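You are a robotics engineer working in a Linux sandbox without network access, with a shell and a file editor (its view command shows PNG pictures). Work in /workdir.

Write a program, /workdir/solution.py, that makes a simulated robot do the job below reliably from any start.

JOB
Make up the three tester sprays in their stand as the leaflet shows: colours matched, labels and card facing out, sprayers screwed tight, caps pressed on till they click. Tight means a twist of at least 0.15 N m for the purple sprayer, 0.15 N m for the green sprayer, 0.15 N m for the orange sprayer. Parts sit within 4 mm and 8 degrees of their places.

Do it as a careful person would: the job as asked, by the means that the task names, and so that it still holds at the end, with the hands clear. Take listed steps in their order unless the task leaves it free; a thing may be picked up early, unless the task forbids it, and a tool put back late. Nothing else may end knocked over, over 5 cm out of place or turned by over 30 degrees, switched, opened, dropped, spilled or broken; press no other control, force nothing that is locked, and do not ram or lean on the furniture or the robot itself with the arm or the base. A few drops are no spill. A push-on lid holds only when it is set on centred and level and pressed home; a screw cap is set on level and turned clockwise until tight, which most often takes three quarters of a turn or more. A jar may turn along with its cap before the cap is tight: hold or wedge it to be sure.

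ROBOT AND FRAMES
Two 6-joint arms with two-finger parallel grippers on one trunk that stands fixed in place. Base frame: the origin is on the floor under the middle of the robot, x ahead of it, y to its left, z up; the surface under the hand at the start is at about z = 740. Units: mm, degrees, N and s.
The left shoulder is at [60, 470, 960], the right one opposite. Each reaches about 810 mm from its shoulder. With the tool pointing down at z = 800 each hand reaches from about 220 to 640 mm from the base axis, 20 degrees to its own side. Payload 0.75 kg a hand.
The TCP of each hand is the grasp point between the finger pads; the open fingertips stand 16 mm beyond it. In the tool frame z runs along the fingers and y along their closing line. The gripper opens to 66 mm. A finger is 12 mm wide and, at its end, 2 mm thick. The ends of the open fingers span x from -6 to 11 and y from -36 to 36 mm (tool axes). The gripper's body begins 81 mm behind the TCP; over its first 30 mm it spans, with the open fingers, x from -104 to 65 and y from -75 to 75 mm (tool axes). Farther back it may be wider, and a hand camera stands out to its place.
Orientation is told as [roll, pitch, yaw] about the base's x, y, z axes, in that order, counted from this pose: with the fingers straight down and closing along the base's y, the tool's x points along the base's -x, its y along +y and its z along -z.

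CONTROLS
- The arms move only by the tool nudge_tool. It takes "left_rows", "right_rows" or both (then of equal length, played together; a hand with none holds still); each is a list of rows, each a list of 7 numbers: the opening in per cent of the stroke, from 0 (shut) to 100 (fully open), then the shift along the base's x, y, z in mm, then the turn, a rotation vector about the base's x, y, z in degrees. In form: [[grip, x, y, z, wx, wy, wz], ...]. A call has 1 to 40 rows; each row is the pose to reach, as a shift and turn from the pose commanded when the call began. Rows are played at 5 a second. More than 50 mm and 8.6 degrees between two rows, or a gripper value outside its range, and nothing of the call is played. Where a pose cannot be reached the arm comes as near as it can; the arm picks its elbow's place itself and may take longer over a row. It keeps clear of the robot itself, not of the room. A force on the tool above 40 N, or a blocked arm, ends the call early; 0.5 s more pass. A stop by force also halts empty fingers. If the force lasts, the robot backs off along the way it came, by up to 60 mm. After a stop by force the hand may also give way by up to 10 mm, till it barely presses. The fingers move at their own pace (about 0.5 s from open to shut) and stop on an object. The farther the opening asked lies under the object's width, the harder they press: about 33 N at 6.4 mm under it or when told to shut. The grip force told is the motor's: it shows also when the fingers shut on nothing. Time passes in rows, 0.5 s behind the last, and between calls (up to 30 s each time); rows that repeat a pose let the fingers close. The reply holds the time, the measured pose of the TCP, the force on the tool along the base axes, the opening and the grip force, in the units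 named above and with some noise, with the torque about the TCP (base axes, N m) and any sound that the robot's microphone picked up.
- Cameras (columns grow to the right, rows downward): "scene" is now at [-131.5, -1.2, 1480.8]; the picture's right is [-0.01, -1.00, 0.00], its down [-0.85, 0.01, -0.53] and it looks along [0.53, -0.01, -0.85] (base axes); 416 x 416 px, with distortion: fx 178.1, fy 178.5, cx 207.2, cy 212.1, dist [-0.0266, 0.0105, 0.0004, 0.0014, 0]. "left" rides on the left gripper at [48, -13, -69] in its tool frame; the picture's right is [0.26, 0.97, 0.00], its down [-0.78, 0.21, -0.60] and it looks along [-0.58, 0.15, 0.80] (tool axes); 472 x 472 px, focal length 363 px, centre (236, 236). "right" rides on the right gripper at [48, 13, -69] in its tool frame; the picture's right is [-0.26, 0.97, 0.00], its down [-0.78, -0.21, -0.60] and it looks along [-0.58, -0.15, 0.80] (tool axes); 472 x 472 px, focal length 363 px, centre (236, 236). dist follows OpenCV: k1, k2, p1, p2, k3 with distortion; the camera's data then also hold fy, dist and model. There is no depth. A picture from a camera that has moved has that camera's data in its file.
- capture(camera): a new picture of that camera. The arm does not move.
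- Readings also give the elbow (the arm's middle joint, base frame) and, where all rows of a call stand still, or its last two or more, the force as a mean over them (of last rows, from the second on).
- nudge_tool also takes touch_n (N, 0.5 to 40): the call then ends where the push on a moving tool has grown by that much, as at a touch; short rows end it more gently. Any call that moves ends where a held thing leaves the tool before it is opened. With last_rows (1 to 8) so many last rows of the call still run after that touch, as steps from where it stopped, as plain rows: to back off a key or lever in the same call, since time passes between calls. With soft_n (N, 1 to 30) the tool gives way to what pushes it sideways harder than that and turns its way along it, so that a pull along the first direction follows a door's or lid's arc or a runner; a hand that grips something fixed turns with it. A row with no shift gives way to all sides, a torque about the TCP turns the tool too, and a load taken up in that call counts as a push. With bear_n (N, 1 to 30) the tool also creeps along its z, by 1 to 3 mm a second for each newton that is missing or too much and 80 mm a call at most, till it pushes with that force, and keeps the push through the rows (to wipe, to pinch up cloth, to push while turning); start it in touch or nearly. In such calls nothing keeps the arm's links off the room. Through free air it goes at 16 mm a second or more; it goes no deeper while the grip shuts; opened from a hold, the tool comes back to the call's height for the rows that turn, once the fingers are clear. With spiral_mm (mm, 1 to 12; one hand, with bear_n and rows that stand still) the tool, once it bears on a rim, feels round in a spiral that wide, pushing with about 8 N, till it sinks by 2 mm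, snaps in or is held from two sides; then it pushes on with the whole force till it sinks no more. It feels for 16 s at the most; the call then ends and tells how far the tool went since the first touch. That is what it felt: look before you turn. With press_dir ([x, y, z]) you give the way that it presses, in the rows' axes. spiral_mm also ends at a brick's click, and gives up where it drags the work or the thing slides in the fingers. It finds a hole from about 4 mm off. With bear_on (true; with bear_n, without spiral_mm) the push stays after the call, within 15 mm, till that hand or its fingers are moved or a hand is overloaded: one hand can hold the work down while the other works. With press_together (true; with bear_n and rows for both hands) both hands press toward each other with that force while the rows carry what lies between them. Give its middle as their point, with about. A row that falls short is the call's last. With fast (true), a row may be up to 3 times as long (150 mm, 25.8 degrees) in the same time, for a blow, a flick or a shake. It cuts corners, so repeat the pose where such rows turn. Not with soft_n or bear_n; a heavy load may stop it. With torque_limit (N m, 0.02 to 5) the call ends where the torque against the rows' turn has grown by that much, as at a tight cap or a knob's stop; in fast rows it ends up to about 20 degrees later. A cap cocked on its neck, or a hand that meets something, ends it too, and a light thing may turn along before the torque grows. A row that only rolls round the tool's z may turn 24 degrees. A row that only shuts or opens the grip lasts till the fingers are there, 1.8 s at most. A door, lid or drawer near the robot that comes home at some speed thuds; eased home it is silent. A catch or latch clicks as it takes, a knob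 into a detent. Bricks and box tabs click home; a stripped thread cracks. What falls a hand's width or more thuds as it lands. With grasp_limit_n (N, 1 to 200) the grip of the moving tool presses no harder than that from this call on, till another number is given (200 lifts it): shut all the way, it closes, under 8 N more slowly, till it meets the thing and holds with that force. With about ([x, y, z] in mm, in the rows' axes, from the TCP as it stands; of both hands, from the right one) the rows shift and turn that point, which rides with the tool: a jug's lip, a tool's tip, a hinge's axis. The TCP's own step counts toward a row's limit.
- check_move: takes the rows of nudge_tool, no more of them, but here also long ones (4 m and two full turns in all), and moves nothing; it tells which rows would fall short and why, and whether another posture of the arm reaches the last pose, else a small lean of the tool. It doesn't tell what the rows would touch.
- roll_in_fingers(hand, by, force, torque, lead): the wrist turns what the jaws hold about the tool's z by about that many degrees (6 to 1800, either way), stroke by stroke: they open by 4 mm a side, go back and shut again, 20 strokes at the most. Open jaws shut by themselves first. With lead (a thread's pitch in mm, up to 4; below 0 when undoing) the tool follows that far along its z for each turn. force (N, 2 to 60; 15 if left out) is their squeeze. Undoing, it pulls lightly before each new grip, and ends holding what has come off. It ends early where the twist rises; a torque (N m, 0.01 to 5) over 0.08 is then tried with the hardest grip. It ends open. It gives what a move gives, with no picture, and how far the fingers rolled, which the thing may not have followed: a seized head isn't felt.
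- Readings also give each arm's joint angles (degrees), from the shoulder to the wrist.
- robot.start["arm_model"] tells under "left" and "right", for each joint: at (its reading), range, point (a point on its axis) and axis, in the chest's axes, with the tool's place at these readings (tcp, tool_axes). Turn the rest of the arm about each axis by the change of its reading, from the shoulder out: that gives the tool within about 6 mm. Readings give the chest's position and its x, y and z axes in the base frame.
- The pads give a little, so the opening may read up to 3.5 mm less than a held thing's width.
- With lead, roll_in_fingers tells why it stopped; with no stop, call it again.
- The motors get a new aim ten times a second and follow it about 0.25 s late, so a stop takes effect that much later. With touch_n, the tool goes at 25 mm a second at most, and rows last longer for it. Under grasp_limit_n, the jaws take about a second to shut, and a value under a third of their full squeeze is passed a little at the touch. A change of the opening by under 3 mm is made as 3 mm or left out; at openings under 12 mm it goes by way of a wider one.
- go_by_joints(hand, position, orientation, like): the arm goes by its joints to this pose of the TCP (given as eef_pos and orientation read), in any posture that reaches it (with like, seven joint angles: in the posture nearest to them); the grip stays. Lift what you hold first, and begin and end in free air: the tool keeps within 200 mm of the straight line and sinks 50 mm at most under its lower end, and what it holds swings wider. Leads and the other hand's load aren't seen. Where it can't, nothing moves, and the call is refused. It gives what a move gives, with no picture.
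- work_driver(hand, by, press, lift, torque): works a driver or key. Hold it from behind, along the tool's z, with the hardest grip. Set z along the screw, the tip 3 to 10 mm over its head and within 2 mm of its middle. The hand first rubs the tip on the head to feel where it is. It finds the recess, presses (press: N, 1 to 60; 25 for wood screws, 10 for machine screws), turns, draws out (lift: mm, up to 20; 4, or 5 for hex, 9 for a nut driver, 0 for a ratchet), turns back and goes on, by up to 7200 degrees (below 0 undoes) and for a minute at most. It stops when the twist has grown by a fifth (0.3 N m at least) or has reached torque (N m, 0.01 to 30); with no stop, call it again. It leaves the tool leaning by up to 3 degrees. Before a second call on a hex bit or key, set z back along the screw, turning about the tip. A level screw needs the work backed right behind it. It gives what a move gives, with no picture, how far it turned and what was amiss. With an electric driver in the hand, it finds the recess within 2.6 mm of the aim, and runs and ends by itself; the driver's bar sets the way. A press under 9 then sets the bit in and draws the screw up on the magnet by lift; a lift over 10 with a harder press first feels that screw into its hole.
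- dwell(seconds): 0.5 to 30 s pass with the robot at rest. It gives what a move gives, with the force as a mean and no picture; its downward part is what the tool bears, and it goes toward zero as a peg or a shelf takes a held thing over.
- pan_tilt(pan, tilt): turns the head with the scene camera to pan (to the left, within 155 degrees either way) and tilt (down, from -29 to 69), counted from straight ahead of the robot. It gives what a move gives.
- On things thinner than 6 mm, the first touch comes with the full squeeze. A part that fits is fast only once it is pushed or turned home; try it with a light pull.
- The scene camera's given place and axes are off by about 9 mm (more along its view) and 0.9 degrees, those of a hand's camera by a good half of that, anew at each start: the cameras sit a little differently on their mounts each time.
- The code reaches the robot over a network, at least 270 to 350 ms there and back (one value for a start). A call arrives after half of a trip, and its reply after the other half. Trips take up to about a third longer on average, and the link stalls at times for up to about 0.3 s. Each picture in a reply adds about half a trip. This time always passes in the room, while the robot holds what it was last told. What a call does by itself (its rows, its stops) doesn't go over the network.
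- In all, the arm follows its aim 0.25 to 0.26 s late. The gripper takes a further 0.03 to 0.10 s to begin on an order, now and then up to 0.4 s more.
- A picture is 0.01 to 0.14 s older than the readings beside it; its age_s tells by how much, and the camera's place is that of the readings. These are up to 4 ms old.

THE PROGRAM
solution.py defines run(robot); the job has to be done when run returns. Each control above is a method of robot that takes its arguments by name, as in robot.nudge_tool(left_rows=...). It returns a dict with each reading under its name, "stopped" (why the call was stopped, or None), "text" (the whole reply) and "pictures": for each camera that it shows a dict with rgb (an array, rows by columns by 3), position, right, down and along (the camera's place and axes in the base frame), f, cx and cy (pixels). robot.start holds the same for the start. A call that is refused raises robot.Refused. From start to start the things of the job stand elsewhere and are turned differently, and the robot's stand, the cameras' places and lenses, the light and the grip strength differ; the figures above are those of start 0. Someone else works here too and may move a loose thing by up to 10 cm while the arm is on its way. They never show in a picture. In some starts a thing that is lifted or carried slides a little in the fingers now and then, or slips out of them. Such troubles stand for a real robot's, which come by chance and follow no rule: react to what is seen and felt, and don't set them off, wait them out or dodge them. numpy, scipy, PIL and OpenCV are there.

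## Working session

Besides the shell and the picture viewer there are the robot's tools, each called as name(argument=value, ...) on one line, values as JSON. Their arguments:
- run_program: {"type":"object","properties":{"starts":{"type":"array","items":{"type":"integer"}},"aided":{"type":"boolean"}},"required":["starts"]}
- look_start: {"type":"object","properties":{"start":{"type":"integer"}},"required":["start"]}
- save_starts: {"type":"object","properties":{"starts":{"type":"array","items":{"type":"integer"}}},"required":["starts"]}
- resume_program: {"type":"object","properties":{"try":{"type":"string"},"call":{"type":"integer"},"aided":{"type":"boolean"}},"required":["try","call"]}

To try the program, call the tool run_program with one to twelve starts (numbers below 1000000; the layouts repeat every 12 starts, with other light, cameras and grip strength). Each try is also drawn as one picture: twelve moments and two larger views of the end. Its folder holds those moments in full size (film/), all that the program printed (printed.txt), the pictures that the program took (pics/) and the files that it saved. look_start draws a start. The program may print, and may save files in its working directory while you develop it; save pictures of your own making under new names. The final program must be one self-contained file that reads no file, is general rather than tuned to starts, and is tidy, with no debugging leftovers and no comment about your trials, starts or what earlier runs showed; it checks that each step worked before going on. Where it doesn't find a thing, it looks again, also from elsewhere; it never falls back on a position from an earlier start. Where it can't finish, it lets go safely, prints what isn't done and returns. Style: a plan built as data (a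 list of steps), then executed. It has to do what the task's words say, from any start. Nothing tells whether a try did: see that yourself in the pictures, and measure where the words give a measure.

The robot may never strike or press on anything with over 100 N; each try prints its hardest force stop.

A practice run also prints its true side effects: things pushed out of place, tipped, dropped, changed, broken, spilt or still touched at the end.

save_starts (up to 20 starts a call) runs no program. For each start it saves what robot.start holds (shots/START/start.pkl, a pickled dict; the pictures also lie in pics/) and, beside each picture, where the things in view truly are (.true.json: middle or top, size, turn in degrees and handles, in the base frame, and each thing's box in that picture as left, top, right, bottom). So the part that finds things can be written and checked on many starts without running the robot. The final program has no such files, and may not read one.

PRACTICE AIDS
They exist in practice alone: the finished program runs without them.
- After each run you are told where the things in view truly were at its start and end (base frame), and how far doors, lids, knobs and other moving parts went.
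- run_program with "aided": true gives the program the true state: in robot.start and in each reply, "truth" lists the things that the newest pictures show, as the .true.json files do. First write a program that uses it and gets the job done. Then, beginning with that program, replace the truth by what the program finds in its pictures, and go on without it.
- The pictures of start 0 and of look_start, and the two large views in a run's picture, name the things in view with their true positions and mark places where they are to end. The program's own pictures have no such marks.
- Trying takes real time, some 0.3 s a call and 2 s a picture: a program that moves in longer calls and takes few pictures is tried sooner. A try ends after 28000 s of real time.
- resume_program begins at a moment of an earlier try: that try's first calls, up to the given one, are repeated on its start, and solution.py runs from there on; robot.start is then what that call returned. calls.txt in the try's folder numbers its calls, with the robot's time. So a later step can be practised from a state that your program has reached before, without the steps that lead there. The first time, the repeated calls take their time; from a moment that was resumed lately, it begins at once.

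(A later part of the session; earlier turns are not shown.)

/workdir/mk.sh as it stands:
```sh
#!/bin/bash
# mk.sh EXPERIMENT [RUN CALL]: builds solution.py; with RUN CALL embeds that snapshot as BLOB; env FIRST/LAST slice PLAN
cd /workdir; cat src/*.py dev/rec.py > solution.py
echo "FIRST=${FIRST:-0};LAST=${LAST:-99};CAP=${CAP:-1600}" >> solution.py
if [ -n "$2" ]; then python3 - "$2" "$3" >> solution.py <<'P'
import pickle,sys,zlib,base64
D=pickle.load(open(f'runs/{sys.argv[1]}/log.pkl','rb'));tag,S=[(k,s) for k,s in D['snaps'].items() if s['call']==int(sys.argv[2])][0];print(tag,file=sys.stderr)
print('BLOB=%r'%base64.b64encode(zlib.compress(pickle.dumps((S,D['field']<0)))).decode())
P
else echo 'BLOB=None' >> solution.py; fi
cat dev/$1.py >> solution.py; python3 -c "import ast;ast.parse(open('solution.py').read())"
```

```bash
cd /workdir && cat src/f_plan.py
```

```text
# ---------------------------------------------------------------- planning

PAD = np.array([3.2, 0, 15.4])    # the middle between the fingertips, in the tool frame
BACK_OFF = 36.0
NEAR, FAR = (165, 215, 280), (280, 340)    # distances of the camera for a close look and for a wide one
ROUND = ("cartridge", "sprayer", "cap")


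def finger_balls():
    rows = []
    for back in (0, 3, 6.5, 10.5, 15, 20, 26, 33, 41, 50, 60, 72, 86):
        wide = min(back, 65)
        xs, ys = np.linspace(-1.2 - 0.358 * wide, 8.6 + 0.202 * wide, 4), np.linspace(0.099 * wide, 2 + 0.437 * wide, 3)
        rows += [(x, y, 15.4 - back, 0.05 * back) for x in xs for y in ys if x in xs[[0, 3]] or y != ys[1]]
    return np.array(rows)


FINGER_BALLS = finger_balls()
BODY_BALLS = np.array([(x, y, -91, 14) for x in (-12, 5) for y in range(-66, 67, 22)]
                      + [(x, 0, -107, 27) for x in (-45, -65, -88)] + [(53.5, y, -82, 17) for y in (-12, 12)]
                      + [(28, 0, -98, 18), (0, -25, -122, 30), (0, 25, -122, 30), (0, 0, -160, 40), (0, 0, -200, 42)], float)


def hand_balls(gap):
    """Balls (x, y, z, radius in the tool frame) that cover the gripper."""
    finger = FINGER_BALLS + [0, gap / 2, 0, 0]
    return np.r_[finger, finger * [1, -1, 1, 1], BODY_BALLS]


def part_balls(part):
    """Balls (in the part's frame) that roughly fill it."""
    balls = []
    for block in part.shape.blocks:
        radius = min(max(block[3:6].min(), 2.5), 11)
        spans = np.maximum(block[3:6] - radius, 0)
        grid = itertools.product(*(np.linspace(-s, s, int(np.ceil(2 * s / max(radius, 6))) + 1) for s in spans))
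        balls += [(*block[:3] + point, radius) for point in grid]
    return np.array(balls)


def play_round(shape, grasps, gap):
    """For each grasp, how far the hand stays from the part itself with its fingers that far apart."""
    balls = hand_balls(gap)
    apart = shape.distance(carry(grasps, balls[:, :3]).reshape(-1, 3)).reshape(-1, len(balls))
    return (apart - balls[:, 3] * (balls[:, 2] < -25)).min(1)


class Grasps:
    """The ways to hold a kind of part. Along the second axis of poses lie those that its symmetry makes alike."""
    SECTIONS = {    # height on the part, width there, reaches of the fingertips past that place, cost
        "bottle": [(86, 22, (7,), 0), (40, 42, (7,), 0), (56, 42, (7,), 0.4), (22, 42, (7,), 2)],
        "cartridge": [(40.5, 21.2, (3, 6), 0), (26, 15.2, (3,), 2)],
        "sprayer": [(13, 30.8, (3, 8), 0), (18, 30.8, (7,), 0.2), (5, 30.8, (5,), 0.4), (-15, 3.6, (6,), 5),
                    (-40, 3.6, (6,), 7)],
        "cap": [(15, 25.5, (3, 8), 0), (8, 25.5, (5,), 0.5)]}

    def __init__(self, kind):
        leans, turns = np.arange(-170.0, 181, 10), np.arange(0, 360.0, 15)
        if kind == "card":
            ways = [(pose([0, y, 48], rz(turn) @ ry(180 - lean)), 1, 8, abs(y) / 40)
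                    for y in (-40, -20, 0, 20, 40) for turn in (90, -90) for lean in leans if abs(lean) < 85]
            turns = np.zeros(1)
        else:
            ways = [(pose(height * UP, ry(180 - lean)), width, reach, cost + (reach < 4) * 0.7)
                    for height, width, reaches, cost in self.SECTIONS[kind] for reach in reaches for lean in leans]
        poses = np.array([T @ pose(reach * UP - PAD) for T, _, reach, _ in ways])
        self.widths, self.costs = np.array([(width, cost) for _, width, _, cost in ways]).T
        self.poses = pose(R=rz(turns)) @ poses[:, None]
        if kind == "bottle":
            self.poses = self.poses.reshape(-1, 1, 4, 4)
            self.widths, self.costs = np.repeat(self.widths, len(turns)), np.add.outer(self.costs, 1.5 * (turns % 45 > 0)).ravel()
            flat = (self.widths < 30) | (abs(self.poses[:, 0, :2, 1]).max(1) > 0.999)
            self.poses, self.widths, self.costs = self.poses[flat], self.widths[flat], self.costs[flat]
        shape = SHAPES[kind, None if kind == "card" else 0]
        for k, (T, width) in enumerate(zip(self.poses[:, 0], self.widths)):
            if play_round(shape, T, width + 3) < 1.2:
                self.costs[k] = np.inf


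GRASPS = {kind: Grasps(kind) for kind in ("bottle", "cartridge", "sprayer", "cap", "card")}
LIFT = {"bottle": 40, "cartridge": 48, "sprayer": 85, "cap": 32, "card": 36}
TOPMOST = {"bottle": 90, "cartridge": 42, "sprayer": 22, "cap": 23}    # the highest place for a grip
Leg = collections.namedtuple("Leg", "cost hand first last width place")    # first, last: the grasp at both ends


def brink(spots):
    """The cost of setting something down so near the table's front edge."""
    return np.maximum(340 - spots[..., 0], 0) / 18


class Planner:
    """Chooses grasps, ways and viewpoints that keep clear of what is on the bench."""

    def __init__(self, calibration, bodies, clutter):
        self.calibration, self.bodies, self.clutter = calibration, bodies, clutter
        self.floor, self.mishaps = TABLE - 3, []

    def among(self, bodies):
        planner = copy.copy(self)
        planner.bodies = bodies
        return planner

    def beside(self, bodies):
        return self.among(self.bodies + bodies)

    def without(self, bodies):
        return self.among([b for b in self.bodies if b not in bodies])

    @contextlib.contextmanager
    def keeping_high(self):
        """Keeps the hands above things whose places are not known."""
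        floor, self.floor = self.floor, TABLE + 68
        try:
            yield
        finally:
            self.floor = floor

    def room(self, T, balls, skip=(), most=30.0):
        """For each pose, how far these balls stay from all else. The table and the stand may be brushed."""
        points = carry(T.reshape(-1, 4, 4), balls[:, :3]).reshape(-1, 3)
        radii = np.resize(balls[:, 3], len(points))
        room = np.minimum(points[:, 2] - self.floor, self.clutter.distance(points)) - radii
        for body in self.bodies:
            if body not in skip:
                near = np.flatnonzero(norm(points - body.middle) < body.radius + radii + most)
                local = carry(inv(body.T), points[near])
                close = np.maximum(body.shape.bounds[0] - local, local - body.shape.bounds[1]).max(1) < radii[near] + most
                near, apart = near[close], body.shape.distance(local[close]) + (body.kind == "stand")
                room[near] = np.minimum(room[near], apart - radii[near])
        return np.minimum(room.reshape(*T.shape[:-2], len(balls)).min(-1), most)

    def arm_room(self, hand, q):
        """The same for the forearm and the upper arm's outer corner, at these joint angles."""
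        elbow, wrist, _ = links(hand, q)
        corner = SHOULDER[hand] + (rz(q[..., 0]) @ ry(q[..., 1]))[..., 2] * FOREARM
        places = [wrist + share * (elbow - wrist) for share in (0.2, 0.45, 0.7, 1)] + [corner]
        return self.room(pose(places), np.array([[0, 0, 0, 34.0]])).min(0)

    def awkwardness(self, T, q):
        """The cost of an elbow too straight to aim well, and of poses like those at which something went wrong."""
        cost = (np.maximum(42 - q[..., 2].min(0), 0) / 7) ** 2
        for mishap in self.mishaps if len(T) else ():
            miss = offset(T, mishap)
            cost += 6 * np.exp(-(norm(miss[:, :3]) / 90) ** 2 - (norm(miss[:, 3:]) / 30) ** 2)
        return cost

    def access(self, hand, T, width, lift, skip):
        """The cost of holding something with the tool at each of these poses; infinite where it cannot be done.

        With skip None, only the table counts as an obstacle.
        """
        balls, cost = hand_balls(width + 9), np.full(len(T), np.inf)
        ok = np.flatnonzero((T[:, 2, 2] < 0.05) & (norm(T[:, :3, 3] - HAND * T[:, :3, 2] - SHOULDER[hand]) < 615))
        room = np.minimum((T[ok, 2, :3] @ balls[:, :3].T - balls[:, 3]).min(1) + T[ok, 2, 3] - TABLE + 3, 14)
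        ok, room = ok[room > 1.5], room[room > 1.5]
        stops = np.array([T[ok], T[ok] @ pose(-BACK_OFF * UP), shifted(T[ok], lift * UP)])
        q = self.calibration.angles(hand, stops)
        spare = np.where(np.ptp(q, axis=0).max(1) < 50, leeway(q).min(0), -1)
        for back in (0, BACK_OFF / 2, BACK_OFF) if skip is not None else ():
            alive = (room > 1.5) & (spare > 2)
            room[alive] = np.minimum(room[alive], self.room(stops[0, alive] @ pose(-back * UP), balls, skip, 14))
        if skip is not None:
            room = np.minimum(room, self.arm_room(hand, q[0]))
        tilt = angle(T[ok, :3, 2], -UP)
        cost[ok] = np.where((room > 1.5) & (spare > 2), 12 / room.clip(1) + 8 / spare.clip(1) + (tilt / 55) ** 2
                            + (T[ok, 2, 1] / 0.4) ** 2 + abs(q[0, :, 5]) / 250 + self.awkwardness(T[ok], q), np.inf)
        return cost

    def grasp_costs(self, part, place, skip):
        """Costs by hand, way and turn of holding the part at this place."""
        grasps, lift = GRASPS[part.kind], LIFT[part.kind] if place[2, 3] > TABLE + 3 and place[2, 2] > 0.5 else 25
        costs = np.full((2,) + grasps.poses.shape[:2], np.inf)
        for hand, cost in zip(HANDS, costs):
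            for width in np.unique(grasps.widths):
                ways = (grasps.widths == width) & np.isfinite(grasps.costs)
                T = (place @ grasps.poses[ways]).reshape(-1, 4, 4)
                cost[ways] = self.access(hand, T, width, lift, skip).reshape(-1, cost.shape[1])
        return costs + grasps.costs[:, None] / 2

    def free_spots(self, part, count):
        """Places on the table with room round them, spread out, those nearest to both arms first."""
        spots = np.array(list(itertools.product(range(270, 640, 20), range(-500, 300, 20), [TABLE])))
        room = self.room(pose(spots), np.array([[0, 0, 90, 0.0], [0, 0, 60, 0], [0, 0, 130, 0]]), [part], 90)
        flat = pose(spots + 87 * UP)
        room = np.minimum(room, self.room(flat, np.array([[0, 0, 0, 0.0]]), [part], 90))
        for body in self.bodies:
            if body is not part:
                room = np.minimum(room, body.shape.distance(carry(inv(body.T), spots + 12 * UP)))
        worth = np.where(room > 42, room.clip(0, 75) * 3 - norm(spots[:, :2] - [340, 0]) - 20 * brink(spots), -np.inf)
        chosen = []
        while len(chosen) < count and worth.max() > -np.inf:
            chosen.append(spots[worth.argmax()])
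            worth[norm(spots - chosen[-1]) < 50 + 15 * len(chosen)] = -np.inf
        return chosen

    def rests(self, part):
        """Poses at which the part may be put down on its way."""
        if part.kind == "card":
            return [b.T @ pose(FOOT_FLOOR * UP, rz(turn)) for b in self.bodies if b.kind == "foot" for turn in (0, 180)]
        rests = []
        for spot in self.free_spots(part, 6):
            if part.kind != "sprayer":
                rests += [pose(spot, rz(turn)) for turn in (range(0, 360, 45) if part.kind == "bottle" else [0])]
            if part.kind == "sprayer" or part.axis[2] < 0.7:
                lying = pose(part.shape.blocks[:, 3].max() * UP, ry(90)) @ pose(-part.shape.blocks[0, 2] * UP)
                rests += [pose(spot, rz(turn)) @ lying @ pose(R=rz(roll)) for turn in range(0, 360, 60)
                          for roll in range(0, 360 if part.kind == "bottle" else 1, 90)]
        balls = part_balls(part)
        return [rest for rest in rests if self.room(shifted(rest, 8 * UP), balls, [part]) > 6]

    def best_rest(self, part, hand, grasp, width):
        """The rest that suits this grasp best, and the tool's pose there."""
        rests = np.reshape(self.rests(part), (-1, 1, 4, 4))
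        poses = rests @ pose(R=rz(np.arange(0, 360 if part.kind in ROUND else 1, 15.0))) @ grasp
        poses = poses.reshape(-1, 4, 4)
        costs = self.access(hand, poses, width, 25, [part]) + brink(poses[:, :3, 3])
        if costs.min(initial=np.inf) == np.inf:
            return None
        return rests[costs.argmin() * len(rests) // len(poses), 0], poses[costs.argmin()]

    def route(self, part, goal):
        """The first leg of the cheapest way to the goal or, with no goal, to a rest (upright, for a bottle)."""
        places = [part.T] + [goal] * (goal is not None)
        costs = [self.grasp_costs(part, T, [part]) for T in places]
        checked = set(range(len(places)))
        if costs[0].min() < np.inf and (goal is None or (costs[0].min(2) + costs[1].min(2)).min() > 12):
            places += self.rests(part)
            costs += [self.grasp_costs(part, T, None) for T in places[len(costs):]]
        ends = [T is goal or goal is None and (part.kind != "bottle" or T[2, 2] > 0.9) for T in places]
        while True:
            best = np.array([c.min(2).ravel() for c in costs])
            legs = np.array([(b + best).min(1) for b in best]) + 3 + brink(np.array(places)[:, :3, 3])
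            legs[:, 0] = np.inf
            left = np.where(ends, 0, np.inf)
            for _ in range(3):
                left = np.minimum(left, (legs + left).min(1))
            stops = [(legs[0] + left).argmin()]
            while 0 < left[stops[-1]] < np.inf:
                stops.append((legs[stops[-1]] + left).argmin())
            if checked.issuperset(stops):
                break
            for k in set(stops) - checked:
                costs[k] = self.grasp_costs(part, places[k], [part])
                checked.add(k)
        to, grasps = stops[0], GRASPS[part.kind]
        hand, way = np.unravel_index((best[0] + best[to]).argmin(), costs[0].shape[:2])
        first, last = (grasps.poses[way, costs[k][hand, way].argmin()] for k in (0, to))
        return Leg(legs[0, to] + left[to], HANDS[hand], first, last, grasps.widths[way], places[to])

    def last_resort(self, part):
        """The best grasp of all, be it shallow or slanting, for a part that no regular one reaches."""
        rng, best = np.random.default_rng(0), Leg(np.inf, *[None] * 5)
        for hand, (height, width, _, section_cost) in itertools.product(HANDS, Grasps.SECTIONS[part.kind]):
            top = min(height + 8, TOPMOST[part.kind])
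            limits = np.array([[-200, -200, -22, height, 4], [200, 200, 22, top, 7]])
            balls, ways = hand_balls(width + 7), rng.uniform(*limits, (12000, 5))
            for spread in 0.75 ** np.arange(7):
                turn, lean, slant, level, reach = ways.T
                if part.kind == "bottle" and width > 30:
                    turn, slant = 90 * np.round(turn / 90), slant / 3
                grasps = pose(np.outer(level, UP), rz(turn) @ ry(180 - lean) @ rx(slant)) @ pose(np.outer(reach, UP) - PAD)
                T = part.T @ grasps
                stops = np.array([T, T @ pose(-BACK_OFF * UP), shifted(T, 25 * UP)])
                q = self.calibration.angles(hand, stops)
                ok = np.flatnonzero((leeway(q).min(0) > 2) & (np.ptp(q, axis=0).max(1) < 50) & (T[:, 2, 2] < 0))[:700]
                ok = ok[play_round(part.shape, grasps[ok], width + 7) > 0]
                room = np.minimum(self.room(stops[:, ok], balls, [part], 5).min(0), self.arm_room(hand, q[0, ok]))
                cost = (5 - room + abs(slant[ok]) / 10 + (level[ok] - height + 7 - reach[ok]) / 4 + section_cost / 2
                        + self.awkwardness(T[ok], q[:, ok]) / 3)
                order = np.argsort(cost)[:15]
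                if len(ok) and room[order[0]] > -3 and cost.min() < best.cost:
                    best = Leg(cost.min(), hand, grasps[ok[order[0]]], None, width, None)
                steps = spread * rng.normal(0, (8, 6, 5, 2, 1), (25, len(order), 5))
                ways = (ways[ok[order]] + steps).reshape(-1, 5).clip(*limits)
                if not len(ways):
                    break
        return best

    def stroke(self, sprayer):
        """The hand and its grasps, five degrees apart, for the best clockwise stroke on the collar."""
        best = (np.inf, None, None)
        for hand, lean in itertools.product(HANDS, (0, 10, 20, 30, 40, 50, 60, -30, -45)):
            grasps = pose(R=rz(np.arange(540, 0, -5.0))) @ pose(11 * UP, ry(180 - lean)) @ pose(6 * UP - PAD)
            cost = self.access(hand, sprayer.T @ grasps, 35, 10, [sprayer])
            spin = self.calibration.angles(hand, sprayer.T @ grasps)[:, 5]
            for count, first in itertools.product((11, 16, 21, 26), range(72)):
                span = slice(first, first + count)
                value = cost[span].max() + 100 / count + 100 * (abs(np.diff(spin[span])).max() > 30)
                if value < best[0]:
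                    best = (value, hand, grasps[span])
        if best[0] > 100:
            raise Trouble(f"no hand can turn the {sprayer}")
        return best[1:]

    def poke(self, cap):
        """The hand and its pose for pressing on the middle of the cap's top with shut fingers."""
        poses = cap.T @ np.array([pose(25 * UP, rz(turn) @ ry(180 - lean)) @ pose(-PAD - [np.sign(lean) * 4.9, 0, 0])
                                  for turn in range(0, 360, 15) for lean in range(0, 61, 10)])
        costs = np.array([self.access(hand, poses, 0, 20, [cap]) for hand in HANDS])
        if not np.isfinite(costs.min()):
            raise Trouble(f"no hand can press the {cap}")
        hand, best = np.unravel_index(costs.argmin(), costs.shape)
        return HANDS[hand], inv(cap.T) @ poses[best]

    def way(self, hand, start, end, balls, skip=()):
        """Joint angles to go through from start to end with these balls on the tool, and whether that way is clear."""
        path, clear = self.arc(hand, start, end, balls, skip)
        if not clear:
            out, back = (self.escape(hand, q, balls, skip) for q in (start, end))
            middle, clear = self.arc(hand, out[-1], back[-1], balls, skip)
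            path = out[1:] + middle + back[-2::-1] if clear else path
        return path, clear

    def escape(self, hand, q, balls, skip):
        """Joint angles that lead from q out of a tight place, step by step."""
        rng, path = np.random.default_rng(0), [q]
        for _ in range(8):
            rows = path[-1] + np.multiply.outer(np.linspace(0, 1, 4), rng.normal(0, (1.5, 3, 4, 5, 5, 5), (200, 6)))
            T = self.calibration.tool(hand, rows)
            room = np.minimum(self.room(T, balls, skip), self.arm_room(hand, rows))
            allowed = (room.min(0) > min(room[0, 0], 4) - 1) & (leeway(rows[-1]) > min(leeway(q), 5))
            if room[0, 0] > 25 or not allowed.any():
                break
            worth = room[1:].mean(0) + room[-1] + 0.3 * T[-1, :, 2, 3]
            path.append(rows[-1, np.where(allowed, worth, -np.inf).argmax()])
        return path

    def arc(self, hand, start, end, balls, skip):
        """The roomiest of some ways that rise, swing over and sink, and whether it is clear."""
        def raised(q, by):
            return np.clip(q - by * np.array([0, 1, -0.35, 0, -0.65, 0]), JOINT_LOW + 1, JOINT_HIGH - 1)

        lifts = (0, 6, 13, 22, 34)
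        paths = [[start, raised(start, a), raised(end, b), end] for a in lifts for b in lifts]
        paths += [[start, raised(start, a), np.r_[start[0], PARKED[1:]], np.r_[end[0], PARKED[1:]], raised(end, a), end]
                  for a in lifts[1:4]]
        worth = []
        for path in paths:
            rows = subdivide(hand, path, 0.6)
            T = self.calibration.tool(hand, rows)
            room = np.minimum(self.room(T, balls, skip), self.arm_room(hand, rows))
            steps = norm(np.diff(T[:, :3, 3], axis=0))
            gone = np.r_[0, np.cumsum(steps)]
            wanted = np.minimum(28, np.minimum(room[0] + 0.25 * gone, room[-1] + 0.25 * (gone[-1] - gone)) - 2)
            worth.append((min(0, (room - wanted).min()), -len(T), room[1:-1].min(initial=30) - min(room[0], room[-1], 4)))
        best = max(range(len(paths)), key=lambda k: worth[k])
        return paths[best][1:], worth[best][2] > -3

    def viewpoint(self, part, points, arms, taken, facing=None, far=NEAR):
        """The hand and joint angles for a good look at the points, from another side than the eyes already taken."""
        target, best = points.mean(0), (-np.inf, None, None)
        eyes = np.array([target + rz(turn) @ ry(90 - height)[:, 2] * distance for turn in range(0, 360, 20)
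                         for height in (25, 40, 55, 72) for distance in far])
        others = [b for b in self.bodies if b is not part and norm(b.middle - target) < b.radius + 200]
        worth = np.array([np.mean(~np.any([b.shape.hides(carry(inv(b.T), points), carry(inv(b.T), eye)) for b in others]
                                          + [self.clutter.distance(points + 0.2 * (eye - points)) < 0], 0)) for eye in eyes])
        worth -= norm(eyes - target) / 600 + sum(np.exp(-(angle(eyes - target, eye - target) / 35) ** 2) for eye in taken)
        if facing is not None:
            worth += 1.5 * np.minimum(unit(eyes - target) @ facing, 0.7)
        for hand, arm in arms.items():
            T = np.array([[aim_camera(hand, eye, target, spin) for spin in (0, 70, -70, 140, -140)] for eye in eyes])
            q = self.calibration.angles(hand, T)
            value = np.where((leeway(q) > 5) & (q[..., 2] > BENT), worth[:, None] - abs(q - arm.q).max(-1) / 400, -np.inf)
            value -= 0.15 * arm.parked
            for k in zip(*np.unravel_index(np.argsort(-value, axis=None)[:150], value.shape)):
                if value[k] > best[0] and min(self.room(T[k], hand_balls(OPEN)), self.arm_room(hand, q[k])) > 24:
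                    best = (value[k], hand, q[k])
        if best[1] is None:
            raise Trouble(f"there is no way to look at the {part}")
        return best[1:]
```

```bash
cd /workdir && sed -i 's/^DROPS=.*/DROPS=dict(sprayer=0.6,cartridge=0.35,cap=0.5)/; s/^MOST=.*/MOST=4/' dev/stress.py && LAST=7 CAP=1500 ./mk.sh stress
```

```text
(no output)
```

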